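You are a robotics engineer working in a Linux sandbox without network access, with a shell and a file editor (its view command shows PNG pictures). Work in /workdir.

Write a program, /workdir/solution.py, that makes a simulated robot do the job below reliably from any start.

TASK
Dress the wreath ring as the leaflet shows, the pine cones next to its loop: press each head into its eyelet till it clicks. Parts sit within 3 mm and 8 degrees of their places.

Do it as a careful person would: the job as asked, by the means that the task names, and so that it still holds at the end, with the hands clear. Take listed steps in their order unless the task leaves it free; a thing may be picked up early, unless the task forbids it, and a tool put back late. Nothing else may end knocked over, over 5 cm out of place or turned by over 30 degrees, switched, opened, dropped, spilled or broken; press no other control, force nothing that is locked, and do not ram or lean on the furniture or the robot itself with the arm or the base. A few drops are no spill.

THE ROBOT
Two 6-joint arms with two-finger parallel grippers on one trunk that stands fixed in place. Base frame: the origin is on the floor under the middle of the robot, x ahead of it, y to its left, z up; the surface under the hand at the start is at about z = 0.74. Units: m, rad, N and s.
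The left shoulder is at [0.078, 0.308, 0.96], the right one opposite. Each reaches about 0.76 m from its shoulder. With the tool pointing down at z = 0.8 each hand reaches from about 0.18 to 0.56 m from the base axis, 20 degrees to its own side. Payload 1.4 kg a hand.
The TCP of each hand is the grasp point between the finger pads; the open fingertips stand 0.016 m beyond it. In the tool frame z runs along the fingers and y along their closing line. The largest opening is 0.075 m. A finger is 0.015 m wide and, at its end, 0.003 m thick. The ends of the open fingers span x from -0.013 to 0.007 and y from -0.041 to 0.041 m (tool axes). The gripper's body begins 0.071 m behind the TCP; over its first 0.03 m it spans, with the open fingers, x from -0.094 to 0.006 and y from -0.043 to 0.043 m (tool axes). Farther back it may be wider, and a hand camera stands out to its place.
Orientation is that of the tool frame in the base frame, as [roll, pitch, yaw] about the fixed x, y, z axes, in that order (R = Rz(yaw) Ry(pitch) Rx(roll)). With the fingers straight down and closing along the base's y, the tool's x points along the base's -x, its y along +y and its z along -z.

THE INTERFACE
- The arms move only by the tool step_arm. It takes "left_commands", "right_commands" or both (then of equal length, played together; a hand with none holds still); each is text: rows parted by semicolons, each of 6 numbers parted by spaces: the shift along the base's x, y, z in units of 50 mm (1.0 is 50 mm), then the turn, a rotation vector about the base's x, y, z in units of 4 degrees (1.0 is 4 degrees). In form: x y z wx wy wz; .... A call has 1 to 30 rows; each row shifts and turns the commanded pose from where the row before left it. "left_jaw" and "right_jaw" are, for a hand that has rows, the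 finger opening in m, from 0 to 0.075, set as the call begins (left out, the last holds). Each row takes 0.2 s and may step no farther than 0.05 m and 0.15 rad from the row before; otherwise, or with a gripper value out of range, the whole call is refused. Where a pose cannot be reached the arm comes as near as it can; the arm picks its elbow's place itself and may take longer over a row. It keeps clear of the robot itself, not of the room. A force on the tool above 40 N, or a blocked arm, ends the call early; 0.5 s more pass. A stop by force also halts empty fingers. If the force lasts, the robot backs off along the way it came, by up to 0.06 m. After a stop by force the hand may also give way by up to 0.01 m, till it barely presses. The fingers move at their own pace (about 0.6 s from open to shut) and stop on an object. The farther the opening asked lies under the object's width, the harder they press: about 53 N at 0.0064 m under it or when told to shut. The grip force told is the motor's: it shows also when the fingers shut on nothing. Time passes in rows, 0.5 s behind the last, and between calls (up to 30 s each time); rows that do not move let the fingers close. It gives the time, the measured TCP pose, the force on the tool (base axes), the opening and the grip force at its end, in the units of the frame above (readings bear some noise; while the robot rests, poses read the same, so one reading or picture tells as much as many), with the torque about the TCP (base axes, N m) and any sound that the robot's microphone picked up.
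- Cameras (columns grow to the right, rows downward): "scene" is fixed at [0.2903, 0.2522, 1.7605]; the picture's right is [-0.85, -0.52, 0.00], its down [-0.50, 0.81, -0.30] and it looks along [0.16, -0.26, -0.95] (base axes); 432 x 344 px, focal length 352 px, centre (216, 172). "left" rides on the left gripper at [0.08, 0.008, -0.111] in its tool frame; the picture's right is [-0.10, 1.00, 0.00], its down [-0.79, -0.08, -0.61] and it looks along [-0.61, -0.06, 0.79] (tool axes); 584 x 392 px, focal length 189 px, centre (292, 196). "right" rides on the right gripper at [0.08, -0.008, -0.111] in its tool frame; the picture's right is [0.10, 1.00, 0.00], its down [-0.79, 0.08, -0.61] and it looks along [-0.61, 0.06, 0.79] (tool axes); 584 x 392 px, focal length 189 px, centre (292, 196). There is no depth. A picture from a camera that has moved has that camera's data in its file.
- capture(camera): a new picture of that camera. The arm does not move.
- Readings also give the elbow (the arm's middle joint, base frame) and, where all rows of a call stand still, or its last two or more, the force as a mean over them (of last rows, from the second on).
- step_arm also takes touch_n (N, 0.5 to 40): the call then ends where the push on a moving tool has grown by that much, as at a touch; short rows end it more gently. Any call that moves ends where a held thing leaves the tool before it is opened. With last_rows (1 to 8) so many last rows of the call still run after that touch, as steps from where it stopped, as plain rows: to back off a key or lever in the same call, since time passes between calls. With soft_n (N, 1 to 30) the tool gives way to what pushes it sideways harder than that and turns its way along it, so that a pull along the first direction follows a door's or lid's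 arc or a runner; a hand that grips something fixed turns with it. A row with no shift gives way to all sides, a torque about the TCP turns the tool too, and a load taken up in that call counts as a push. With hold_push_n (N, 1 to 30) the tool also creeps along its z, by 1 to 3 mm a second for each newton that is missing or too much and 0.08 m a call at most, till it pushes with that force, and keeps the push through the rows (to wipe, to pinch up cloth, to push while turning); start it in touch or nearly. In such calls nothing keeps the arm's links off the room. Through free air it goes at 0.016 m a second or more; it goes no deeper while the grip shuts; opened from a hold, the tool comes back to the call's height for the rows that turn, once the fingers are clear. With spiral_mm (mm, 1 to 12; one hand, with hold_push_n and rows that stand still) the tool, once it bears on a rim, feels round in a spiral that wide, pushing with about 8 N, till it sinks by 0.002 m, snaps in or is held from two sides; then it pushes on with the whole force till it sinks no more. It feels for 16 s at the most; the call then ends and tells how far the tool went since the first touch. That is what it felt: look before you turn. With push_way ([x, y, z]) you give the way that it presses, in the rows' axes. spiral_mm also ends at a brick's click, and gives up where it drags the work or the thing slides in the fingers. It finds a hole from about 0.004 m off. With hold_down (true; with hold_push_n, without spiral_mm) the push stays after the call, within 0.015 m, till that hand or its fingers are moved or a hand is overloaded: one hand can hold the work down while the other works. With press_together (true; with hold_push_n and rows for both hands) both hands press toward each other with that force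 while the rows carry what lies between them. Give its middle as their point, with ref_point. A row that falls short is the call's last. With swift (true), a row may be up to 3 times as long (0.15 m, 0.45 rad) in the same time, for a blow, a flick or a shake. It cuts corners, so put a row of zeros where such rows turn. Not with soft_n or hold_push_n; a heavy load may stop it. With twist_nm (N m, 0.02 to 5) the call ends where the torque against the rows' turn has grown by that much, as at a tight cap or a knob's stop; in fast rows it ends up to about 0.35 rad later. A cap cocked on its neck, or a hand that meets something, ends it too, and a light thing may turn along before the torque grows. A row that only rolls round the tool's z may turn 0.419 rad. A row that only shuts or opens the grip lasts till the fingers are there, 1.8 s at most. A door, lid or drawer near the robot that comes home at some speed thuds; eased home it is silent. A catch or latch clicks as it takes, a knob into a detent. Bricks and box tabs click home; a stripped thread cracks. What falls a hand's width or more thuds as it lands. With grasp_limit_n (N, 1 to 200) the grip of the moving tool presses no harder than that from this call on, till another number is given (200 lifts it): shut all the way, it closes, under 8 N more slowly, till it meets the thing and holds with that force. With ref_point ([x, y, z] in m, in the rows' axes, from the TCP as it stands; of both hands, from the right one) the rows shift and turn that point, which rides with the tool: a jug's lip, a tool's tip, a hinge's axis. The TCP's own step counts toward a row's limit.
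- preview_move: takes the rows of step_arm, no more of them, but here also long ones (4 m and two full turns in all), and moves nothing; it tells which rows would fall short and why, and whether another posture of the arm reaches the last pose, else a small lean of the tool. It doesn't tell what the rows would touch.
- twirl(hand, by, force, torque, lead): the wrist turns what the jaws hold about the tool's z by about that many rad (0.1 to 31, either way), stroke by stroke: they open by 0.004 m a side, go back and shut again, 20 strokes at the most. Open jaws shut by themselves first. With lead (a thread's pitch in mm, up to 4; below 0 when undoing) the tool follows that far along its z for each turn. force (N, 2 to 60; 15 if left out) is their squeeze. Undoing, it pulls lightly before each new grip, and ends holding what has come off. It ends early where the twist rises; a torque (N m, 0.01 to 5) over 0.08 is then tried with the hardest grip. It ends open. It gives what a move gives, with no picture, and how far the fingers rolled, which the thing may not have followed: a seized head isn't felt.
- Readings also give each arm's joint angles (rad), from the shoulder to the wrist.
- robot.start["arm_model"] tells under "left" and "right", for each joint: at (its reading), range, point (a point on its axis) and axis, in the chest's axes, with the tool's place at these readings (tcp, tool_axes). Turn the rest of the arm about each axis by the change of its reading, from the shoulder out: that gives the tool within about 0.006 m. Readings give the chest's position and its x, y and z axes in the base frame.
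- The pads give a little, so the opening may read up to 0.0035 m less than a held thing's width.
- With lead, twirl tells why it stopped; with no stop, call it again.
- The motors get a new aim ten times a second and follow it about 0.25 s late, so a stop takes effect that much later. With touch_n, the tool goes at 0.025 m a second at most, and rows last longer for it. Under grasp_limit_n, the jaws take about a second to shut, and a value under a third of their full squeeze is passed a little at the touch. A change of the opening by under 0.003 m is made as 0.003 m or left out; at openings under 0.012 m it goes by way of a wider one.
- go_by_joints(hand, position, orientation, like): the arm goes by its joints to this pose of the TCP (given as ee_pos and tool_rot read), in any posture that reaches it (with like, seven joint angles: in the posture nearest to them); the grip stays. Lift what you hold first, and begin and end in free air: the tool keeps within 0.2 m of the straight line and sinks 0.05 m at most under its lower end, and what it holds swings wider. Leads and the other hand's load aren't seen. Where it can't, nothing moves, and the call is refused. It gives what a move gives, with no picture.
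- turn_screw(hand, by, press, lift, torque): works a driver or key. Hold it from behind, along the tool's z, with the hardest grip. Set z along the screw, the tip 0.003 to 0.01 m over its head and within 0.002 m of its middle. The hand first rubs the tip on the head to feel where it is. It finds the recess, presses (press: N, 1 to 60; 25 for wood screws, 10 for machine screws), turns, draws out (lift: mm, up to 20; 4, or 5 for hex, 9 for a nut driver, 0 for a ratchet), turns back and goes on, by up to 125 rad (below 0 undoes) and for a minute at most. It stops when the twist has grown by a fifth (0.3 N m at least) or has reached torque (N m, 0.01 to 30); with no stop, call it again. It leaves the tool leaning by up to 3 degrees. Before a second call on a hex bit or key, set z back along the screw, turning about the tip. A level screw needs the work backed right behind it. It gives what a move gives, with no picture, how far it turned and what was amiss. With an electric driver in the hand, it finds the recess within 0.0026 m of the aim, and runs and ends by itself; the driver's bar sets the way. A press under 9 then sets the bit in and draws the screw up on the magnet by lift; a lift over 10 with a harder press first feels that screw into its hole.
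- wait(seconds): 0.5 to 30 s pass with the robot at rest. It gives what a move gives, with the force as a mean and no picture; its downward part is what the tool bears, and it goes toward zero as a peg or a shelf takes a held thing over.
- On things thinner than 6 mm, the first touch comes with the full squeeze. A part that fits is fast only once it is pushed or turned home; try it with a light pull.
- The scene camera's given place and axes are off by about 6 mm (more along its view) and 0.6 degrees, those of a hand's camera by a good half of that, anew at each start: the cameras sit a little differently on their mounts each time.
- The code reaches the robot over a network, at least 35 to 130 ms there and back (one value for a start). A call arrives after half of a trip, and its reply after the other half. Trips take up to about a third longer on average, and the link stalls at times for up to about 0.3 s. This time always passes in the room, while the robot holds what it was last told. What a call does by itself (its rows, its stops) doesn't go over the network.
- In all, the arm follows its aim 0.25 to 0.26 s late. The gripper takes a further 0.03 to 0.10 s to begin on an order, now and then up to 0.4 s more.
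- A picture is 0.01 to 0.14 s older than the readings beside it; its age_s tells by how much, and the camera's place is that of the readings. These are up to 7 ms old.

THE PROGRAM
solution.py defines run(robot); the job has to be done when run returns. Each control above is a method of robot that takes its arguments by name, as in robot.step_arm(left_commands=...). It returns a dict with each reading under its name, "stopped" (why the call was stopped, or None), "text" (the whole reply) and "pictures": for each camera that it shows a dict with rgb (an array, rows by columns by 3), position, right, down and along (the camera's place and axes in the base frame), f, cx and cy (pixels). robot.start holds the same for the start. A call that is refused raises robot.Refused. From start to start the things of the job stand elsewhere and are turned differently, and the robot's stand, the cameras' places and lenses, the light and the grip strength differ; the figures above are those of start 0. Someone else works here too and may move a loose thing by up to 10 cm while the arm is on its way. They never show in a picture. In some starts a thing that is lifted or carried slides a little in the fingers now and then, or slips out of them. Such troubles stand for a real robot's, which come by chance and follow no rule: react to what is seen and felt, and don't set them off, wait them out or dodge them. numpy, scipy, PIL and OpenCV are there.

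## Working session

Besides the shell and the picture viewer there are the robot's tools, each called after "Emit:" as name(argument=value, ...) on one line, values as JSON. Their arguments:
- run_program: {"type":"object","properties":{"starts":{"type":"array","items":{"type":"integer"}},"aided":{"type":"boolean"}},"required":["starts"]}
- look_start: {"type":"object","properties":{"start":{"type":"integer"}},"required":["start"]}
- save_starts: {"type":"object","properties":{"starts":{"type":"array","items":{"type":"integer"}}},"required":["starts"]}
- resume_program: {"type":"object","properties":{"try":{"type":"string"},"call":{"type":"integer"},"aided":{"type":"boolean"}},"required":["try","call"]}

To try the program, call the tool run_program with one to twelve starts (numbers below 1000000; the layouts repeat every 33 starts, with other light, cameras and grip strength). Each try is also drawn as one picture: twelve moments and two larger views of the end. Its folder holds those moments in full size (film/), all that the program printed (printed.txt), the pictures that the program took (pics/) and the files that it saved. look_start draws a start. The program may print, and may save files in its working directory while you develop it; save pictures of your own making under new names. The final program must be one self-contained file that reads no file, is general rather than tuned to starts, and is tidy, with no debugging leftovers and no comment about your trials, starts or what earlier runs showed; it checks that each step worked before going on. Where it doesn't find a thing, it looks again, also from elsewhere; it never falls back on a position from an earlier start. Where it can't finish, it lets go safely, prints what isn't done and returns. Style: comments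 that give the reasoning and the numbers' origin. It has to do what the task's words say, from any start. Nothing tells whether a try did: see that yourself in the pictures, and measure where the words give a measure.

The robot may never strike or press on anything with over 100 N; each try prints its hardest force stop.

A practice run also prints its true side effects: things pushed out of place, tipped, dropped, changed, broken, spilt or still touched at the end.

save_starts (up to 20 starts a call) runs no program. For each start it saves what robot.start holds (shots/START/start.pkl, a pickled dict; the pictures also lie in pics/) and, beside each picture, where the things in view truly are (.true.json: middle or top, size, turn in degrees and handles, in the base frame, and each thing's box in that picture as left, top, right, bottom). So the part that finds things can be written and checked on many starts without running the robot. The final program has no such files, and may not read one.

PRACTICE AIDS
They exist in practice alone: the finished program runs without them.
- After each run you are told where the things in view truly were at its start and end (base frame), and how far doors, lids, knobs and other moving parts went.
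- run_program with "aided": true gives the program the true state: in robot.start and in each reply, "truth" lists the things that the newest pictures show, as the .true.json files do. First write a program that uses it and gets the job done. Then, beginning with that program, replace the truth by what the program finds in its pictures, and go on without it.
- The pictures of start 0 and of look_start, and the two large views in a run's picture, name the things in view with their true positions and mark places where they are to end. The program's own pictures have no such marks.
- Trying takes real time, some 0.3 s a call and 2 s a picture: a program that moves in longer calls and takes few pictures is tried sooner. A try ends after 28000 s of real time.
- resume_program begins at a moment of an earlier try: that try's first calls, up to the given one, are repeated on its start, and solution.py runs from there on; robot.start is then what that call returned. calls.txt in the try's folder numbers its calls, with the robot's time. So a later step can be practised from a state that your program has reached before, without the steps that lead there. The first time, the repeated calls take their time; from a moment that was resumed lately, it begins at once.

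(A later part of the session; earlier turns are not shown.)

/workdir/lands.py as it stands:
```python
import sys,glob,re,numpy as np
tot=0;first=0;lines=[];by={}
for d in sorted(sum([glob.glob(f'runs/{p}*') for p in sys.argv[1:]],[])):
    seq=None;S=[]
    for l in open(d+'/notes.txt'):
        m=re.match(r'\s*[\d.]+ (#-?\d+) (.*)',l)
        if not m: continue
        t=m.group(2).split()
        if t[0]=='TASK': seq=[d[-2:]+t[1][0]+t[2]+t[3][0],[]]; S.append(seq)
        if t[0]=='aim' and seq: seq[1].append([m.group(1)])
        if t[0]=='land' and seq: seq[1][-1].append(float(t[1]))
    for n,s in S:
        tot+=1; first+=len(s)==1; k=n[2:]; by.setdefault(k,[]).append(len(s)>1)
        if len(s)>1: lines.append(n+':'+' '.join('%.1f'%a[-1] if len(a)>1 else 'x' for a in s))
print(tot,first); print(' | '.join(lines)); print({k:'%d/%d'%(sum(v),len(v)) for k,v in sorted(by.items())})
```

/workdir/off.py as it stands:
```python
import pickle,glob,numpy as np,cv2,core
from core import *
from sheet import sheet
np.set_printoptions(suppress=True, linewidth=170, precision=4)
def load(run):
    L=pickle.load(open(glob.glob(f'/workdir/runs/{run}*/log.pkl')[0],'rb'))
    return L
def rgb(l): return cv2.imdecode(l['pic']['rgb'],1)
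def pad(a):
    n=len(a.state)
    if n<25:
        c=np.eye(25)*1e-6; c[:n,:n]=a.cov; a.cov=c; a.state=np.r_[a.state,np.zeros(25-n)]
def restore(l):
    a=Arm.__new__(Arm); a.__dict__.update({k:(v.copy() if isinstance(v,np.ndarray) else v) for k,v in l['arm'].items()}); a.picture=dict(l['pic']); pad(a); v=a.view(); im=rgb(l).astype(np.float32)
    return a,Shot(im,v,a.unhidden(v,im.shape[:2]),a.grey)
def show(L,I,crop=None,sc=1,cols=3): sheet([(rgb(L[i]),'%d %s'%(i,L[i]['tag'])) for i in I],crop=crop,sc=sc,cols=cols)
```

```bash
cd /workdir && ls runs | tr '\n' ' '; echo; grep -l "DROPPED" runs/*/notes.txt runs/*/printed.txt 2>/dev/null; cat mk.sh; cat devwrap.py
```

```text
002_start1 004_start0 005_start0 005_start13 005_start2 006_start2 007_start1 008_start1 009_start1 010_start2 011_start2 012_start2 013_start2 014_start2 015_start2 016_start2 017_start2 018_start2 019_start2 019_start3 019_start4 020_start0 020_start1 020_start13 020_start5 020_start6 020_start7 020_start8 020_start9 021_start39 021_start40 021_start43 021_start44 021_start45 021_start46 022_start47 022_start48 022_start49 022_start50 022_start51 022_start52 022_start53 022_start54 023_start47 024_start47 025_start47 026_start47 027_start53 028_start48 029_start48 030_start48 031_start47 031_start48 031_start49 031_start53 032_start49 033_start55 033_start56 033_start57 033_start58 033_start59 033_start60 033_start61 033_start62 035_start56 035_start60 035_start62 036_start62 036_start63 036_start64 036_start65 036_start66 036_start67 036_start68 036_start69 037_start70 037_start71 037_start72 037_start73 037_start74 037_start75 037_start76 037_start77 037_start78 037_start79 037_start80 037_start81 038_start80 038_start82 038_start83 038_start84 038_start85 038_start86 038_start87 038_start88 038_start89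 038_start90 038_start91 038_start92 039_start100 039_start101 039_start102 039_start103 039_start87 039_start93 039_start94 039_start95 039_start96 039_start97 039_start98 039_start99 
runs/015_start2/notes.txt
runs/022_start47/notes.txt
runs/022_start48/notes.txt
cd /workdir; cat core.py devwrap.py > solution.py; python3 -c "import ast;ast.parse(open('solution.py').read())"

import pickle as _pk, traceback as _tb, sys as _sys
np.set_printoptions(suppress=True, linewidth=170, precision=4)
_LOG=[]; _T=[0]; _F=open('notes.txt','w'); _J=[None]
def note(*w):
    w=[np.round(x,4 if np.abs(x).max()<0.9 else 1) if isinstance(x,(np.ndarray,float,np.floating)) else x for x in w]
    print('%5.1f #%d'%(_T[0],len(_LOG)-1),*w,file=_F,flush=True)
_look=Arm.look; _read=Arm.read; _run=run; _init=Job.__init__
def read(self,reply):
    _read(self,reply); _T[0]=reply['time']
    if reply.get('heard') or 'heard:' in reply['text']: note('HEARD',[l for l in reply['text'].split('\n') if 'heard' in l])
class _R:
    def __init__(s,r): s.r=r; s.start=r.start; s.Refused=r.Refused; s.truth=None; s.n=0
    def __getattr__(s,k):
        def f(**a):
            s.n+=1; r=getattr(s.r,k)(**a)
            if k=='capture': s.truth=r.get('truth')
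            return r
        return f
def look(self):
    shot=_look(self); fr=_sys._getframe(1); p=dict(self.picture); p['rgb']=cv2.imencode('.png',p['rgb'])[1]
    st={k:(v.copy() if isinstance(v,np.ndarray) else v) for k,v in self.__dict__.items() if k not in('robot','picture','reply')}
    _LOG.append(dict(tag=fr.f_code.co_name,t=_T[0],call=self.robot.n,arm=st,pic=p,truth=self.robot.truth,seated=list(_J[0].seated),ring=_J[0].ring.copy(),job=dict(boards={a.hand:b.copy() for a,b in _J[0].boards.items()},heads={a.hand:list(b) for a,b in _J[0].heads.items()})))
    return shot
def init(self,robot): _J[0]=self; _init(self,robot)
Arm.look=look; Arm.read=read; Job.__init__=init
def run(robot):
    try: _run(_R(robot))
    except Exception: note(_tb.format_exc()); print(_tb.format_exc()[-300:])
    finally: _pk.dump(_LOG,open('log.pkl','wb'))
```

```bash
cd /workdir && cat bench3.py; echo ------; cat margins.py; echo -----; ls shots | tr '\n' ' '; ls
```

```text
from off import *
import core,sys
from multiprocessing import Pool
T=pickle.load(open('heads.pkl','rb'))
def one(n):
    e=T[n]; a,shot=restore(e['l'])
    if e['tag']=='survey':
        N=[]; core.note=lambda *w:N.append(w)
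        near=e['l']['job']['boards'][a.hand]
        try: b,ev,h=shot.find_board(near,e['l']['ring'])
        except TypeError: b,ev,h=shot.find_board(near)
        return (b,ev,[(w[1],w[3]) for w in N])
    xy,s=shot.find_head(e['kind'],e['xy'],0.02)
    return s,turn(-a.bearing(xy)*UP)@at_height(xy-e['xy'],0)*1e3
rs=np.random.RandomState(0)
I=[n for n,e in enumerate(T) if (e['tag']=='survey' and (rs.rand()<0.35 or e['run'][-2:] in('60','87','88','92','65'))) or (e['tag']!='survey' and e['kind'] in('rose','succulent','cone') and (e['score']<0.4 or rs.rand()<0.15))]
with Pool(2) as p: R=p.map(one,I)
for tag in ('high','at'):
  for k in ('cone','rose','succulent'):
    v=[(r[0],T[n]['run'][-2:],r[1]) for n,r in zip(I,R) if T[n]['tag']==tag and T[n]['kind']==k]
    o=np.array([x[2] for x in v])
    print(tag,k,len(v),'med %.2f'%np.median([x[0] for x in v]),' '.join('%.2f(%s)'%x[:2] for x in sorted(v,key=lambda x:x[0])[:6]),'off',o.mean(0)[:2].round(1),o.std(0)[:2].round(1),abs(o).max(0)[:2].round(1))
S={}
for n,r in zip(I,R):
    if T[n]['tag']=='survey':
        for k,s in r[2]: S.setdefault(k,[]).append((s,T[n]['run'][-2:]))
        if not T[n]['first']:
            old=T[n]['l']['job']['boards'][T[n]['l']['arm']['hand']]
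            if np.linalg.norm(old[:2]-r[0][:2])>0.015: print('board differs',T[n]['run'],T[n]['i'],old,r[0],r[1])
for k,v in S.items(): print('survey',k,len(v),' '.join('%.2f(%s)'%a for a in sorted(v) if 0.1<a[0]<0.38))
print('evidence',np.sort([r[1] for n,r in zip(I,R) if T[n]['tag']=='survey'])[:8])
------
import sys,glob,re,numpy as np
H={};A={};S={};F=[];E=[]
for d in sorted(sum([glob.glob(f'runs/{p}*') for p in sys.argv[1:]],[])):
    kind=None;holes=[];first=0
    for l in open(d+'/notes.txt'):
        m=re.match(r'\s*[\d.]+ (#-?\d+) (.*)',l)
        if not m: continue
        t=m.group(2).replace('[',' [ ').replace(']',' ] ').split()
        if t[0]=='TASK': kind=t[3]
        if t[0]=='high': H.setdefault(kind,[]).append((float(t[-1]),d[-2:]))
        if t[0]=='at': A.setdefault(kind,[]).append((float(t[6]),d[-2:]))
        if t[0]=='hole': holes.append((t[1],float(t[-1])))
        if t[0]=='head':
            E.append((float(t[7]),d[-2:]))
            if kind is None:
                want={'cone':2,'rose':3,'succulent':4,'berries':2}
                for k,s in holes: S.setdefault(k,[]).append((s,d[-2:]))
            holes=[]
for n,D in (('high',H),('at',A)):
    for k,v in D.items(): print(n,k,len(v),'med %.2f'%np.median([a for a,_ in v]),' '.join('%.2f(%s)'%a for a in sorted(v)[:7]))
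for k,v in S.items(): print('survey',k,len(v),' '.join('%.2f(%s)'%a for a in sorted(v) if 0.12<a[0]<0.42))
print('evidence',sorted(E)[:8])
-----
0 1 10 1000 1001 1002 1003 1004 1005 1006 1007 1008 1009 1010 1011 1012 1013 1014 1015 1016 1017 1018 1019 11 12 13 14 15 16 17 18 19 2 20 21 22 23 24 25 26 27 28 29 3 30 31 32 4 5 6 7 8 9 __pycache__
b1.py
bench.py
bench2.py
bench3.py
chk.py
col.py
core.py
core_v1.py
core_v2.py
core_v3.py
dev1.py
dev2.py
dev3.py
dev4.py
dev5.py
dev6.py
dev7.py
dev8.py
devwrap.py
ed.py
ev.py
exp1.py
exp_ins.py
ey.py
heads.pkl
kin.py
lands.py
lay.py
lay2.py
lib.py
lin.pkl
loopavg.py
m.pkl
m2.pkl
m3.pkl
margins.py
mk.sh
mkres.py
mod.py
mod2.py
mod3.py
mod4.py
obs.pkl
obs.py
off.py
pics
runs
sheet.py
shots
sl.py
solution.py
start0
sum.py
t.py
t2.py
v
```

Emit:
run_program(starts=[104,105,106,107,108,109,110,111,112,113,114,115])

```text
start 104: the program ran to its end; ended at 502 s after 422 calls; force stops 0; side effects: none; picture: runs/040_start104/film.png
truly, at the start (base frame, m): wreath ring middle [0.546, -0.037, 0.753], turned -87.0 degrees; cream rose middle [0.488, 0.262, 0.766], turned 45.0 degrees; teal succulent middle [0.386, 0.3, 0.765], turned -66.0 degrees; red berry cluster middle [0.433, -0.322, 0.766], turned 171.0 degrees; cream rose middle [0.43, -0.247, 0.766], turned 134.0 degrees; teal succulent middle [0.511, -0.319, 0.765], turned -115.0 degrees; pine cone middle [0.416, 0.23, 0.77], turned -29.0 degrees; pine cone middle [0.586, -0.24, 0.77], turned -78.0 degrees; teal succulent middle [0.559, 0.293, 0.765], turned 119.0 degrees; cream rose middle [0.508, -0.243, 0.766], turned -152.0 degrees; red berry cluster middle [0.529, 0.362, 0.766], turned 82.0 degrees; teal succulent middle [0.457, 0.331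, 0.765], turned 8.0 degrees; drilled board middle [0.51, -0.281, 0.749], turned -88.0 degrees; small leaf ring middle [0.488, 0.487, 0.751], turned -44.0 degrees; drilled board middle [0.473, 0.296, 0.749], turned -66.0 degrees; medium petal ring middle [0.49, 0.624, 0.754], turned 25.0 degrees
truly, at the end (base frame, m): wreath ring middle [0.511, -0.028, 0.753], turned -89.0 degrees; cream rose middle [0.508, 0.074, 0.767], turned 21.0 degrees; teal succulent middle [0.561, 0.051, 0.765], turned -93.0 degrees; red berry cluster middle [0.455, -0.121, 0.766], turned 167.0 degrees; cream rose middle [0.394, -0.029, 0.767], turned -159.0 degrees; teal succulent middle [0.564, -0.103, 0.765], turned -90.0 degrees; pine cone middle [0.593, 0.004, 0.77], turned -53.0 degrees; pine cone middle [0.594, -0.054, 0.77], turned -59.0 degrees; teal succulent middle [0.411, -0.084, 0.765], turned 71.0 degrees; cream rose middle [0.512, -0.128, 0.767], turned -140.0 degrees; red berry cluster middle [0.451, 0.065, 0.766], turned 80.0 degrees; teal succulent middle [0.409, 0.026, 0.765], turned -36.0 degrees; drilled board middle [0.472, 0.296, 0.749], turned -66.0 degrees; drilled board middle [0.509, -0.28, 0.749], turned -88.0 degrees; small leaf ring middle [0.488, 0.487, 0.751], turned -44.0 degrees; square post middle [0.514, -0.482, 0.751], turned -90.0 degrees
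All eleven heads have snapped in.

start 105: the program ran to its end; ended at 517 s after 455 calls; force stops 0; side effects: none; picture: runs/040_start105/film.png
truly, at the start (base frame, m): wreath ring middle [0.575, 0.027, 0.753], turned -90.0 degrees; cream rose middle [0.473, 0.244, 0.766], turned 31.0 degrees; teal succulent middle [0.382, 0.305, 0.765], turned -80.0 degrees; red berry cluster middle [0.443, -0.316, 0.766], turned -179.0 degrees; cream rose middle [0.426, -0.242, 0.766], turned 144.0 degrees; teal succulent middle [0.519, -0.299, 0.765], turned -105.0 degrees; pine cone middle [0.396, 0.23, 0.77], turned -43.0 degrees; pine cone middle [0.579, -0.208, 0.77], turned -68.0 degrees; teal succulent middle [0.549, 0.259, 0.765], turned 105.0 degrees; cream rose middle [0.503, -0.225, 0.766], turned -142.0 degrees; red berry cluster middle [0.536, 0.333, 0.766], turned 68.0 degrees; teal succulent middle [0.459, 0.319, 0.765], turned -6.0 degrees; small leaf ring middle [0.488, 0.487, 0.751], turned -44.0 degrees; drilled board middle [0.466, 0.282, 0.749], turned -80.0 degrees; medium petal ring middle [0.49, 0.624, 0.754], turned 25.0 degrees; square post middle [0.514, -0.482, 0.751], turned -90.0 degrees
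truly, at the end (base frame, m): wreath ring middle [0.492, 0.004, 0.753], turned -90.0 degrees; cream rose middle [0.491, 0.105, 0.767], turned 15.0 degrees; teal succulent middle [0.543, 0.082, 0.765], turned -103.0 degrees; red berry cluster middle [0.435, -0.089, 0.766], turned 175.0 degrees; cream rose middle [0.375, 0.003, 0.767], turned -154.0 degrees; teal succulent middle [0.545, -0.072, 0.765], turned -80.0 degrees; pine cone middle [0.575, 0.034, 0.77], turned -58.0 degrees; pine cone middle [0.575, -0.024, 0.77], turned -42.0 degrees; teal succulent middle [0.392, -0.052, 0.765], turned 64.0 degrees; cream rose middle [0.492, -0.097, 0.767], turned -127.0 degrees; red berry cluster middle [0.434, 0.097, 0.766], turned 75.0 degrees; teal succulent middle [0.391, 0.059, 0.765], turned -46.0 degrees; drilled board middle [0.466, 0.282, 0.749], turned -79.0 degrees; drilled board middle [0.51, -0.262, 0.749], turned -78.0 degrees; small leaf ring middle [0.488, 0.487, 0.751], turned -44.0 degrees; square post middle [0.514, -0.482, 0.751], turned -90.0 degrees
All eleven heads have snapped in.

start 106: the program ran to its end; ended at 535 s after 415 calls; force stops 0; side effects: none; picture: runs/040_start106/film.png
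truly, at the start (base frame, m): wreath ring middle [0.548, 0.021, 0.753], turned -90.0 degrees; cream rose middle [0.553, 0.256, 0.766], turned -5.0 degrees; teal succulent middle [0.517, 0.359, 0.765], turned -116.0 degrees; red berry cluster middle [0.485, -0.336, 0.766], turned -163.0 degrees; cream rose middle [0.449, -0.269, 0.766], turned 160.0 degrees; teal succulent middle [0.554, -0.3, 0.765], turned -89.0 degrees; pine cone middle [0.483, 0.291, 0.77], turned -79.0 degrees; pine cone middle [0.588, -0.197, 0.77], turned -52.0 degrees; teal succulent middle [0.623, 0.222, 0.765], turned 69.0 degrees; cream rose middle [0.518, -0.233, 0.766], turned -126.0 degrees; red berry cluster middle [0.657, 0.29, 0.766], turned 32.0 degrees; teal succulent middle [0.587, 0.325, 0.765], turned -42.0 degrees; small leaf ring middle [0.488, 0.487, 0.751], turned -44.0 degrees; medium petal ring middle [0.49, 0.624, 0.754], turned 25.0 degrees; drilled board middle [0.536, -0.266, 0.749], turned -62.0 degrees; drilled board middle [0.57, 0.29, 0.749], turned -116.0 degrees
truly, at the end (base frame, m): wreath ring middle [0.495, -0.008, 0.753], turned -86.0 degrees; cream rose middle [0.487, 0.093, 0.767], turned -26.0 degrees; teal succulent middle [0.541, 0.073, 0.765], turned -150.0 degrees; red berry cluster middle [0.444, -0.104, 0.766], turned -165.0 degrees; cream rose middle [0.378, -0.015, 0.767], turned -125.0 degrees; teal succulent middle [0.552, -0.081, 0.765], turned -65.0 degrees; pine cone middle [0.576, 0.027, 0.77], turned -103.0 degrees; pine cone middle [0.58, -0.03, 0.77], turned -25.0 degrees; teal succulent middle [0.398, -0.069, 0.765], turned 29.0 degrees; cream rose middle [0.501, -0.108, 0.767], turned -110.0 degrees; red berry cluster middle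 [0.431, 0.081, 0.766], turned 42.0 degrees; teal succulent middle [0.391, 0.041, 0.765], turned -83.0 degrees; drilled board middle [0.535, -0.267, 0.749], turned -62.0 degrees; small leaf ring middle [0.488, 0.487, 0.751], turned -44.0 degrees; square post middle [0.514, -0.482, 0.751], turned -90.0 degrees; drilled board middle [0.569, 0.292, 0.749], turned -116.0 degrees
All eleven heads have snapped in.

start 107: the program ran to its end; ended at 540 s after 454 calls; force stops 0; side effects: none; picture: runs/040_start107/film.png
truly, at the start (base frame, m): wreath ring middle [0.525, 0.029, 0.753], turned -89.0 degrees; cream rose middle [0.486, 0.247, 0.766], turned 8.0 degrees; teal succulent middle [0.428, 0.339, 0.765], turned -103.0 degrees; red berry cluster middle [0.488, -0.283, 0.766], turned 149.0 degrees; cream rose middle [0.514, -0.211, 0.766], turned 112.0 degrees; teal succulent middle [0.561, -0.31, 0.765], turned -137.0 degrees; pine cone middle [0.41, 0.265, 0.77], turned -66.0 degrees; pine cone middle [0.66, -0.266, 0.77], turned -100.0 degrees; teal succulent middle [0.562, 0.229, 0.765], turned 82.0 degrees; cream rose middle [0.587, -0.239, 0.766], turned -174.0 degrees; red berry cluster middle [0.58, 0.303, 0.766], turned 45.0 degrees; teal succulent middle [0.504, 0.321, 0.765], turned -29.0 degrees; drilled board middle [0.574, -0.274, 0.749], turned -110.0 degrees; small leaf ring middle [0.488, 0.487, 0.751], turned -44.0 degrees; drilled board middle [0.495, 0.284, 0.749], turned -103.0 degrees; medium petal ring middle [0.49, 0.624, 0.754], turned 25.0 degrees
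truly, at the end (base frame, m): wreath ring middle [0.506, 0.019, 0.753], turned -87.0 degrees; cream rose middle [0.501, 0.12, 0.767], turned -8.0 degrees; teal succulent middle [0.555, 0.099, 0.765], turned -129.0 degrees; red berry cluster middle [0.454, -0.076, 0.766], turned 142.0 degrees; cream rose middle [0.39, 0.014, 0.767], turned 177.0 degrees; teal succulent middle [0.562, -0.055, 0.765], turned -109.0 degrees; pine cone middle [0.588, 0.052, 0.77], turned -85.0 degrees; pine cone middle [0.591, -0.005, 0.77], turned -65.0 degrees; teal succulent middle [0.408, -0.04, 0.765], turned 45.0 degrees; cream rose middle [0.511, -0.081, 0.767], turned -155.0 degrees; red berry cluster middle [0.445, 0.109, 0.766], turned 55.0 degrees; teal succulent middle [0.403, 0.07, 0.765], turned -66.0 degrees; drilled board middle [0.494, 0.284, 0.749], turned -103.0 degrees; small leaf ring middle [0.488, 0.487, 0.751], turned -44.0 degrees; square post middle [0.514, -0.482, 0.751], turned -90.0 degrees; drilled board middle [0.573, -0.274, 0.749], turned -110.0 degrees
All eleven heads have snapped in.

start 108: the program ran to its end; ended at 470 s after 388 calls; force stops 0; side effects: none; picture: runs/040_start108/film.png
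truly, at the start (base frame, m): wreath ring middle [0.537, -0.001, 0.753], turned -98.0 degrees; cream rose middle [0.46, 0.255, 0.766], turned 3.0 degrees; teal succulent middle [0.409, 0.351, 0.765], turned -108.0 degrees; red berry cluster middle [0.509, -0.307, 0.766], turned 153.0 degrees; cream rose middle [0.53, -0.234, 0.766], turned 116.0 degrees; teal succulent middle [0.584, -0.328, 0.765], turned -133.0 degrees; pine cone middle [0.386, 0.279, 0.77], turned -71.0 degrees; pine cone middle [0.68, -0.276, 0.77], turned -96.0 degrees; teal succulent middle [0.534, 0.231, 0.765], turned 77.0 degrees; cream rose middle [0.605, -0.255, 0.766], turned -170.0 degrees; red berry cluster middle [0.558, 0.303, 0.766], turned 40.0 degrees; teal succulent middle [0.483, 0.327, 0.765], turned -34.0 degrees; drilled board middle [0.472, 0.291, 0.749], turned -108.0 degrees; drilled board middle [0.594, -0.292, 0.749], turned -106.0 degrees
truly, at the end (base frame, m): wreath ring middle [0.5, 0.006, 0.753], turned -98.0 degrees; cream rose middle [0.515, 0.107, 0.767], turned -13.0 degrees; teal succulent middle [0.409, 0.076, 0.765], turned -147.0 degrees; red berry cluster middle [0.43, -0.077, 0.766], turned 139.0 degrees; cream rose middle [0.385, 0.024, 0.767], turned 175.0 degrees; teal succulent middle [0.541, -0.077, 0.765], turned -104.0 degrees; pine cone middle [0.587, 0.023, 0.77], turned -112.0 degrees; pine cone middle [0.578, -0.034, 0.77], turned -71.0 degrees; teal succulent middle [0.393, -0.033, 0.765], turned 41.0 degrees; cream rose middle [0.486, -0.093, 0.767], turned -146.0 degrees; red berry cluster middle [0.457, 0.107, 0.766], turned 37.0 degrees; teal succulent middle [0.563, 0.075, 0.765], turned -62.0 degrees; drilled board middle [0.471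, 0.291, 0.749], turned -108.0 degrees; square post middle [0.514, -0.482, 0.751], turned -90.0 degrees; drilled board middle [0.593, -0.291, 0.749], turned -106.0 degrees; square post middle [0.514, -0.54, 0.751], turned -90.0 degrees
All eleven heads have snapped in.

start 109: the program ran to its end; ended at 499 s after 440 calls; force stops 0; side effects: none; picture: runs/040_start109/film.png
truly, at the start (base frame, m): wreath ring middle [0.566, 0.007, 0.753], turned -89.0 degrees; cream rose middle [0.496, 0.234, 0.766], turned 28.0 degrees; teal succulent middle [0.409, 0.299, 0.765], turned -83.0 degrees; red berry cluster middle [0.474, -0.29, 0.766], turned 174.0 degrees; cream rose middle [0.467, -0.214, 0.766], turned 137.0 degrees; teal succulent middle [0.551, -0.283, 0.765], turned -112.0 degrees; pine cone middle [0.419, 0.224, 0.77], turned -46.0 degrees; pine cone middle [0.623, -0.201, 0.77], turned -75.0 degrees; teal succulent middle [0.574, 0.243, 0.765], turned 102.0 degrees; cream rose middle [0.545, -0.208, 0.766], turned -149.0 degrees; red berry cluster middle [0.564, 0.319, 0.766], turned 65.0 degrees; teal succulent middle [0.487, 0.309, 0.765], turned -9.0 degrees; small leaf ring middle [0.488, 0.487, 0.751], turned -44.0 degrees; drilled board middle [0.492, 0.271, 0.749], turned -83.0 degrees; medium petal ring middle [0.49, 0.624, 0.754], turned 25.0 degrees; square post middle [0.514, -0.482, 0.751], turned -90.0 degrees
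truly, at the end (base frame, m): wreath ring middle [0.507, -0.001, 0.753], turned -91.0 degrees; cream rose middle [0.508, 0.101, 0.767], turned 13.0 degrees; teal succulent middle [0.56, 0.077, 0.765], turned -106.0 degrees; red berry cluster middle [0.449, -0.092, 0.766], turned 166.0 degrees; cream rose middle [0.391, 0.001, 0.767], turned -160.0 degrees; teal succulent middle [0.559, -0.077, 0.765], turned -90.0 degrees; pine cone middle [0.591, 0.028, 0.77], turned -69.0 degrees; pine cone middle [0.59, -0.029, 0.77], turned -57.0 degrees; teal succulent middle [0.406, -0.054, 0.765], turned 61.0 degrees; cream rose middle [0.506, -0.101, 0.767], turned -137.0 degrees; red berry cluster middle [0.451, 0.093, 0.766], turned 72.0 degrees; teal succulent middle [0.407, 0.056, 0.765], turned -47.0 degrees; drilled board middle [0.491, 0.271, 0.749], turned -82.0 degrees; drilled board middle [0.547, -0.246, 0.749], turned -85.0 degrees; small leaf ring middle [0.488, 0.487, 0.751], turned -44.0 degrees; square post middle [0.514, -0.482, 0.751], turned -90.0 degrees
All eleven heads have snapped in.

start 110: the program ran to its end; ended at 490 s after 423 calls; force stops 0; side effects: none; picture: runs/040_start110/film.png
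truly, at the start (base frame, m): wreath ring middle [0.568, 0.011, 0.753], turned -92.0 degrees; cream rose middle [0.563, 0.243, 0.766], turned 0.0 degrees; teal succulent middle [0.518, 0.342, 0.765], turned -111.0 degrees; red berry cluster middle [0.409, -0.285, 0.766], turned 160.0 degrees; cream rose middle [0.421, -0.21, 0.766], turned 123.0 degrees; teal succulent middle [0.486, -0.298, 0.765], turned -126.0 degrees; pine cone middle [0.49, 0.271, 0.77], turned -74.0 degrees; pine cone middle [0.575, -0.236, 0.77], turned -89.0 degrees; teal succulent middle [0.636, 0.215, 0.765], turned 74.0 degrees; cream rose middle [0.498, -0.223, 0.766], turned -163.0 degrees; red berry cluster middle [0.663, 0.286, 0.766], turned 37.0 degrees; teal succulent middle [0.59, 0.314, 0.765], turned -37.0 degrees; drilled board middle [0.492, -0.261, 0.749], turned -99.0 degrees; small leaf ring middle [0.488, 0.487, 0.751], turned -44.0 degrees; square post middle [0.514, -0.482, 0.751], turned -90.0 degrees; medium petal ring middle [0.49, 0.624, 0.754], turned 25.0 degrees
truly, at the end (base frame, m): wreath ring middle [0.501, -0.017, 0.753], turned -89.0 degrees; cream rose middle [0.499, 0.085, 0.767], turned -19.0 degrees; teal succulent middle [0.552, 0.062, 0.765], turned -141.0 degrees; red berry cluster middle [0.445, -0.109, 0.766], turned 150.0 degrees; cream rose middle [0.384, -0.017, 0.767], turned -176.0 degrees; teal succulent middle [0.554, -0.092, 0.765], turned -104.0 degrees; pine cone middle [0.583, 0.014, 0.77], turned -99.0 degrees; pine cone middle [0.584, -0.043, 0.77], turned -59.0 degrees; teal succulent middle [0.401, -0.072, 0.765], turned 34.0 degrees; cream rose middle [0.502, -0.117, 0.767], turned -151.0 degrees; red berry cluster middle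 [0.442, 0.076, 0.766], turned 45.0 degrees; teal succulent middle [0.399, 0.038, 0.765], turned -77.0 degrees; drilled board middle [0.491, -0.261, 0.749], turned -99.0 degrees; small leaf ring middle [0.488, 0.487, 0.751], turned -44.0 degrees; square post middle [0.514, -0.482, 0.751], turned -90.0 degrees; drilled board middle [0.575, 0.278, 0.749], turned -111.0 degrees
All eleven heads have snapped in.

start 111: the program ran to its end; ended at 493 s after 429 calls; force stops 1, the hardest at 40 N; side effects: none; picture: runs/040_start111/film.png
truly, at the start (base frame, m): wreath ring middle [0.564, 0.009, 0.753], turned -90.0 degrees; cream rose middle [0.446, 0.256, 0.766], turned -1.0 degrees; teal succulent middle [0.402, 0.356, 0.765], turned -112.0 degrees; red berry cluster middle [0.402, -0.339, 0.766], turned -160.0 degrees; cream rose middle [0.362, -0.274, 0.766], turned 163.0 degrees; teal succulent middle [0.469, -0.298, 0.765], turned -86.0 degrees; pine cone middle [0.373, 0.285, 0.77], turned -75.0 degrees; pine cone middle [0.496, -0.193, 0.77], turned -49.0 degrees; teal succulent middle [0.518, 0.227, 0.765], turned 73.0 degrees; cream rose middle [0.429, -0.233, 0.766], turned -123.0 degrees; red berry cluster middle [0.546, 0.298, 0.766], turned 36.0 degrees; teal succulent middle [0.474, 0.327, 0.765], turned -38.0 degrees; drilled board middle [0.449, -0.266, 0.749], turned -59.0 degrees; drilled board middle [0.46, 0.292, 0.749], turned -112.0 degrees; square post middle [0.514, -0.482, 0.751], turned -90.0 degrees; square post middle [0.514, -0.54, 0.751], turned -90.0 degrees
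truly, at the end (base frame, m): wreath ring middle [0.495, -0.006, 0.753], turned -91.0 degrees; cream rose middle [0.495, 0.096, 0.767], turned -20.0 degrees; teal succulent middle [0.547, 0.072, 0.765], turned -147.0 degrees; red berry cluster middle [0.437, -0.097, 0.766], turned -160.0 degrees; cream rose middle [0.378, -0.004, 0.767], turned -125.0 degrees; teal succulent middle [0.546, -0.082, 0.765], turned -61.0 degrees; pine cone middle [0.578, 0.023, 0.77], turned -102.0 degrees; pine cone middle [0.577, -0.034, 0.77], turned -28.0 degrees; teal succulent middle [0.394, -0.059, 0.765], turned 34.0 degrees; cream rose middle [0.493, -0.106, 0.767], turned -109.0 degrees; red berry cluster middle [0.438, 0.089, 0.766], turned 41.0 degrees; teal succulent middle [0.395, 0.051, 0.765], turned -80.0 degrees; drilled board middle [0.449, -0.266, 0.749], turned -58.0 degrees; drilled board middle [0.459, 0.29, 0.749], turned -112.0 degrees; small leaf ring middle [0.488, 0.487, 0.751], turned -44.0 degrees; square post middle [0.514, -0.482, 0.751], turned -90.0 degrees
All eleven heads have snapped in.

start 112: the program ran to its end; ended at 479 s after 423 calls; force stops 0; side effects: none; picture: runs/040_start112/film.png
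truly, at the start (base frame, m): wreath ring middle [0.545, 0.031, 0.753], turned -86.0 degrees; cream rose middle [0.588, 0.246, 0.766], turned 30.0 degrees; teal succulent middle [0.499, 0.309, 0.765], turned -81.0 degrees; red berry cluster middle [0.415, -0.275, 0.766], turned 137.0 degrees; cream rose middle [0.456, -0.211, 0.766], turned 100.0 degrees; teal succulent middle [0.481, -0.317, 0.765], turned -149.0 degrees; pine cone middle [0.511, 0.234, 0.77], turned -44.0 degrees; pine cone middle [0.587, -0.294, 0.77], turned -112.0 degrees; teal succulent middle [0.665, 0.258, 0.765], turned 104.0 degrees; cream rose middle [0.522, -0.252, 0.766], turned 174.0 degrees; red berry cluster middle [0.654, 0.333, 0.766], turned 67.0 degrees; teal succulent middle [0.576, 0.321, 0.765], turned -7.0 degrees; small leaf ring middle [0.488, 0.487, 0.751], turned -44.0 degrees; square post middle [0.514, -0.482, 0.751], turned -90.0 degrees; square post middle [0.514, -0.54, 0.751], turned -90.0 degrees; medium petal ring middle [0.49, 0.624, 0.754], turned 25.0 degrees
truly, at the end (base frame, m): wreath ring middle [0.493, -0.001, 0.753], turned -84.0 degrees; cream rose middle [0.482, 0.101, 0.767], turned 10.0 degrees; teal succulent middle [0.537, 0.082, 0.765], turned -107.0 degrees; red berry cluster middle [0.445, -0.098, 0.766], turned 132.0 degrees; cream rose middle [0.376, -0.012, 0.767], turned 165.0 degrees; teal succulent middle [0.552, -0.071, 0.765], turned -122.0 degrees; pine cone middle [0.572, 0.037, 0.77], turned -64.0 degrees; pine cone middle [0.578, -0.02, 0.77], turned -68.0 degrees; teal succulent middle [0.398, -0.065, 0.765], turned 58.0 degrees; cream rose middle [0.503, -0.1, 0.767], turned -169.0 degrees; red berry cluster middle [0.426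, 0.087, 0.766], turned 76.0 degrees; teal succulent middle [0.387, 0.045, 0.765], turned -49.0 degrees; drilled board middle [0.5, -0.284, 0.749], turned -122.0 degrees; small leaf ring middle [0.488, 0.487, 0.751], turned -44.0 degrees; square post middle [0.514, -0.482, 0.751], turned -90.0 degrees; drilled board middle [0.581, 0.284, 0.749], turned -81.0 degrees
All eleven heads have snapped in.

start 113: the program ran to its end; ended at 512 s after 462 calls; force stops 0; side effects: none; picture: runs/040_start113/film.png
truly, at the start (base frame, m): wreath ring middle [0.539, 0.03, 0.753], turned -89.0 degrees; cream rose middle [0.541, 0.233, 0.766], turned 19.0 degrees; teal succulent middle [0.466, 0.312, 0.765], turned -92.0 degrees; red berry cluster middle [0.512, -0.28, 0.766], turned 155.0 degrees; cream rose middle [0.531, -0.206, 0.766], turned 118.0 degrees; teal succulent middle [0.588, -0.299, 0.765], turned -131.0 degrees; pine cone middle [0.463, 0.236, 0.77], turned -55.0 degrees; pine cone middle [0.682, -0.245, 0.77], turned -94.0 degrees; teal succulent middle [0.619, 0.23, 0.765], turned 93.0 degrees; cream rose middle [0.606, -0.226, 0.766], turned -168.0 degrees; red berry cluster middle [0.622, 0.306, 0.766], turned 56.0 degrees; teal succulent middle [0.544, 0.309, 0.765], turned -18.0 degrees; small leaf ring middle [0.488, 0.487, 0.751], turned -44.0 degrees; medium petal ring middle [0.49, 0.624, 0.754], turned 25.0 degrees; square post middle [0.514, -0.482, 0.751], turned -90.0 degrees; square post middle [0.514, -0.54, 0.751], turned -90.0 degrees
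truly, at the end (base frame, m): wreath ring middle [0.507, 0.005, 0.753], turned -86.0 degrees; cream rose middle [0.499, 0.107, 0.767], turned 3.0 degrees; teal succulent middle [0.553, 0.087, 0.765], turned -121.0 degrees; red berry cluster middle [0.457, -0.09, 0.766], turned 149.0 degrees; cream rose middle [0.391, -0.002, 0.766], turned -177.0 degrees; teal succulent middle [0.565, -0.067, 0.765], turned -108.0 degrees; pine cone middle [0.588, 0.041, 0.77], turned -72.0 degrees; pine cone middle [0.592, -0.016, 0.77], turned -60.0 degrees; teal succulent middle [0.411, -0.056, 0.765], turned 55.0 degrees; cream rose middle [0.514, -0.094, 0.767], turned -152.0 degrees; red berry cluster middle [0.443, 0.095, 0.766], turned 66.0 degrees; teal succulent middle [0.403, 0.054, 0.765], turned -55.0 degrees; drilled board middle [0.541, 0.27, 0.749], turned -92.0 degrees; square post middle [0.514, -0.482, 0.751], turned -90.0 degrees; small leaf ring middle [0.488, 0.487, 0.751], turned -44.0 degrees; drilled board middle [0.596, -0.262, 0.749], turned -104.0 degrees
All eleven heads have snapped in.

start 114: the program ran to its end; ended at 494 s after 415 calls; force stops 0; side effects: none; picture: runs/040_start114/film.png
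truly, at the start (base frame, m): wreath ring middle [0.553, 0.031, 0.753], turned -95.0 degrees; cream rose middle [0.564, 0.25, 0.766], turned 27.0 degrees; teal succulent middle [0.479, 0.317, 0.765], turned -84.0 degrees; red berry cluster middle [0.481, -0.275, 0.766], turned 155.0 degrees; cream rose middle [0.499, -0.201, 0.766], turned 118.0 degrees; teal succulent middle [0.557, -0.293, 0.765], turned -131.0 degrees; pine cone middle [0.487, 0.242, 0.77], turned -47.0 degrees; pine cone middle [0.651, -0.238, 0.77], turned -94.0 degrees; teal succulent middle [0.642, 0.258, 0.765], turned 101.0 degrees; cream rose middle [0.575, -0.219, 0.766], turned -168.0 degrees; red berry cluster middle [0.634, 0.334, 0.766], turned 64.0 degrees; teal succulent middle [0.556, 0.325, 0.765], turned -10.0 degrees; small leaf ring middle [0.488, 0.487, 0.751], turned -44.0 degrees; drilled board middle [0.566, -0.256, 0.749], turned -104.0 degrees; medium petal ring middle [0.49, 0.624, 0.754], turned 25.0 degrees; square post middle [0.514, -0.482, 0.751], turned -90.0 degrees
truly, at the end (base frame, m): wreath ring middle [0.503, 0.019, 0.753], turned -96.0 degrees; cream rose middle [0.514, 0.12, 0.767], turned 12.0 degrees; teal succulent middle [0.564, 0.091, 0.765], turned -108.0 degrees; red berry cluster middle [0.436, -0.066, 0.766], turned 140.0 degrees; cream rose middle [0.387, 0.033, 0.767], turned 173.0 degrees; teal succulent middle [0.546, -0.062, 0.765], turned -107.0 degrees; pine cone middle [0.589, 0.039, 0.77], turned -66.0 degrees; pine cone middle [0.583, -0.018, 0.77], turned -70.0 degrees; teal succulent middle [0.397, -0.023, 0.765], turned 62.0 degrees; cream rose middle [0.492, -0.08, 0.767], turned -149.0 degrees; red berry cluster middle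 [0.457, 0.119, 0.766], turned 63.0 degrees; teal succulent middle [0.41, 0.086, 0.765], turned -44.0 degrees; drilled board middle [0.559, 0.287, 0.749], turned -84.0 degrees; square post middle [0.514, -0.482, 0.751], turned -90.0 degrees; drilled board middle [0.565, -0.256, 0.749], turned -104.0 degrees; square post middle [0.514, -0.54, 0.751], turned -90.0 degrees
All eleven heads have snapped in.

start 115: the program ran to its end; ended at 532 s after 479 calls; force stops 0; side effects: none; picture: runs/040_start115/film.png
truly, at the start (base frame, m): wreath ring middle [0.567, 0.025, 0.753], turned -86.0 degrees; cream rose middle [0.566, 0.256, 0.766], turned 32.0 degrees; teal succulent middle [0.475, 0.316, 0.765], turned -79.0 degrees; red berry cluster middle [0.478, -0.339, 0.766], turned -173.0 degrees; cream rose middle [0.455, -0.267, 0.766], turned 150.0 degrees; teal succulent middle [0.552, -0.315, 0.765], turned -99.0 degrees; pine cone middle [0.489, 0.242, 0.77], turned -42.0 degrees; pine cone middle [0.603, -0.219, 0.77], turned -62.0 degrees; teal succulent middle [0.642, 0.271, 0.765], turned 106.0 degrees; cream rose middle [0.529, -0.243, 0.766], turned -136.0 degrees; red berry cluster middle [0.628, 0.345, 0.766], turned 69.0 degrees; teal succulent middle [0.551, 0.331, 0.765], turned -5.0 degrees; small leaf ring middle [0.488, 0.487, 0.751], turned -44.0 degrees; drilled board middle [0.541, -0.279, 0.749], turned -72.0 degrees; medium petal ring middle [0.49, 0.624, 0.754], turned 25.0 degrees; square post middle [0.514, -0.482, 0.751], turned -90.0 degrees
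truly, at the end (base frame, m): wreath ring middle [0.506, 0.025, 0.753], turned -89.0 degrees; cream rose middle [0.503, 0.127, 0.767], turned 17.0 degrees; teal succulent middle [0.556, 0.104, 0.765], turned -100.0 degrees; red berry cluster middle [0.45, -0.068, 0.766], turned -175.0 degrees; cream rose middle [0.389, 0.024, 0.767], turned -140.0 degrees; teal succulent middle [0.559, -0.05, 0.765], turned -70.0 degrees; pine cone middle [0.588, 0.056, 0.77], turned -71.0 degrees; pine cone middle [0.589, -0.001, 0.77], turned -40.0 degrees; teal succulent middle [0.406, -0.031, 0.765], turned 67.0 degrees; cream rose middle [0.507, -0.075, 0.767], turned -115.0 degrees; red berry cluster middle [0.447, 0.118, 0.766], turned 73.0 degrees; teal succulent middle [0.404, 0.079, 0.765], turned -40.0 degrees; drilled board middle [0.539, -0.28, 0.749], turned -72.0 degrees; drilled board middle [0.557, 0.292, 0.749], turned -79.0 degrees; small leaf ring middle [0.488, 0.487, 0.751], turned -44.0 degrees; square post middle [0.514, -0.482, 0.751], turned -90.0 degrees
All eleven heads have snapped in.
```

```bash
cd /workdir; python3 sum.py 040 400; python3 margins.py 039 040; python3 lands.py 040 | tail -8
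```

```text
== 040_start104 494.8 lands 12 All eleven heads have snapped in.
    l6#44 retry | r9#46 ! regrasp 0.0476 [-4.1 -1. -1.2] | r5#55 REGRIP | l3#71 REGRIP
== 040_start105 509.4 lands 13 All eleven heads have snapped in.
    #7 ring: too few [4, 5, 6, 7, 8, 9] [0, 1, 2, 3, 4, 5, 6, 7, 8, 9, 10] | l0#19 ! regrasp 0.0406 [-4.6 0. -0.5] | r9#36 retry | l4#43 ! regrasp 0.0473 [-3.7 -0.9 -0.7] | r8#70 retry
== 040_start106 526.8 lands 11 All eleven heads have snapped in.
    #7 ring: too few [4, 5, 6, 7, 8, 9] [0, 1, 2, 3, 4, 5, 6, 7, 8, 9, 10] | l0#18 stem cone [287.5 163.9] 0.68 [5. 0.2 0. ] 0.0396 | l0#21 find_ring | l0#22 find_ring | l1#38 REGRIP | r5#55 ! regrasp 0.0472 [-3.2 0.2 -0.8] | r8#64 REGRIP
== 040_start107 532.3 lands 14 All eleven heads have snapped in.
    r10#29 retry | l6#46 ! regrasp 0.0479 [-3.5 -0.8 -0.6] | l6#53 retry | l2#55 ! regrasp 0.046 [-3.2 0.5 -0.5] | l2#62 retry | r8#69 ! regrasp 0.0471 [ 3.7 -1.1 -0. ]
== 040_start108 462.0 lands 11 All eleven heads have snapped in.
    #7 ring: too few [5, 6, 7, 8, 9] [0, 1, 2, 3, 4, 5, 6, 7, 8, 9, 10] | #15 ring: too few [5, 6, 7, 8, 9] [0, 1, 2, 3, 4, 5, 6, 7, 8, 9, 10] | l0#22 ! regrasp 0.0402 [ 3.3 -0.2 -0. ]
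== 040_start109 492.3 lands 12 All eleven heads have snapped in.
    r10#19 ! regrasp 0.0406 [-3.4 0.6 -2.3] | l6#46 retry | l2#67 REGRIP
== 040_start110 482.4 lands 11 All eleven heads have snapped in.
    l6#44 ! regrasp 0.0474 [-4.8 0.2 -0. ] | l3#73 REGRIP
== 040_start111 485.5 lands 11 All eleven heads have snapped in.
    r10#22 ! regrasp 0.0405 [-3.4 -1.2 -0.7] | r5#52 stop stopped in row 1 (right hand): the force on the tool passed its l | r5#53 resurvey | r5#55 ! regrasp 0.0465 [ 3.6 -0.7 0.4]
== 040_start112 471.4 lands 12 All eleven heads have snapped in.
    r9#33 REGRIP | l6#52 retry
== 040_start113 505.0 lands 13 All eleven heads have snapped in.
    #7 ring: too few [4, 5, 6, 7, 8, 9] [0, 1, 2, 3, 4, 5, 6, 7, 8, 9, 10] | l0#17 ! regrasp 0.0395 [-3.1 -0.5 -1.2] | l0#18 stem cone [296.5 155.2] 0.82 [ 7.2 1. -0.1] 0.0395 | r9#34 retry | l1#37 stem succulent [295.4 154.1] 0.85 [ 4.5 0.1 -0. ] 0.0463 | l6#53 retry | r8#70 REGRIP
== 040_start114 487.1 lands 12 All eleven heads have snapped in.
    #14 ring: too few [2, 3, 4, 5, 6, 9] [0, 1, 2, 3, 4, 5, 6, 7, 8, 9, 10] | l0#17 ! regrasp 0.04 [-3.1 0.1 0.3] | l1#36 REGRIP | l6#50 retry | r7#71 REGRIP
== 040_start115 524.3 lands 16 All eleven heads have snapped in.
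    r10#26 retry | l6#50 retry | r9#59 retry | r5#61 ! regrasp 0.0472 [-3.4 -0.2 0.3] | r8#73 retry | r7#85 ! regrasp 0.0459 [-3.9 0.3 -1.3] | r7#92 retry
high cone 48 med 0.63 0.46(02) 0.51(00) 0.51(10) 0.51(01) 0.51(06) 0.52(97) 0.52(15)
high succulent 97 med 0.86 0.77(01) 0.82(97) 0.82(06) 0.82(07) 0.83(99) 0.83(00) 0.83(05)
high rose 73 med 0.62 0.51(03) 0.53(99) 0.53(01) 0.53(01) 0.56(99) 0.57(98) 0.57(04)
high berries 48 med 0.86 0.83(87) 0.84(09) 0.84(15) 0.84(99) 0.84(12) 0.85(95) 0.85(02)
at cone 48 med 0.59 0.45(06) 0.49(02) 0.50(00) 0.51(10) 0.51(03) 0.53(01) 0.53(98)
at succulent 97 med 0.74 0.46(87) 0.50(87) 0.65(03) 0.66(00) 0.67(06) 0.67(10) 0.67(06)
at rose 73 med 0.47 0.29(01) 0.35(01) 0.37(07) 0.40(97) 0.40(03) 0.41(03) 0.41(11)
at berries 48 med 0.82 0.76(95) 0.77(12) 0.79(15) 0.79(14) 0.79(94) 0.79(05) 0.80(87)
survey cone 48 
survey succulent 96 
survey rose 96 0.37(08) 0.37(09)
survey berries 48 
evidence [(2.4, '11'), (2.7, '08'), (2.7, '09'), (2.8, '14'), (2.8, '15'), (2.8, '96'), (2.9, '13'), (2.9, '87')]
132 116
04l6s:-1.2 5.7 | 05r9s:-1.3 9.9 | 05r8r:0.6 5.5 | 07r10c:2.9 7.4 | 07l6s:0.7 6.1 | 07l2r:0.3 5.7 | 09l6s:-1.1 4.7 | 12l6s:-0.2 6.1 | 13r9s:4.4 11.6 | 13l6s:-0.9 5.3 | 14l6s:-0.7 6.2 | 15r10c:-1.5 5.0 | 15l6s:-0.9 5.5 | 15r9s:-1.2 6.6 | 15r8r:-0.0 6.7 | 15r7b:-0.6 5.1
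{'l0c': '0/12', 'l1s': '0/12', 'l2r': '1/12', 'l3b': '0/12', 'l4s': '0/12', 'l6s': '7/12', 'r10c': '2/12', 'r5r': '0/12', 'r7b': '1/12', 'r8r': '2/12', 'r9s': '3/12'}
```

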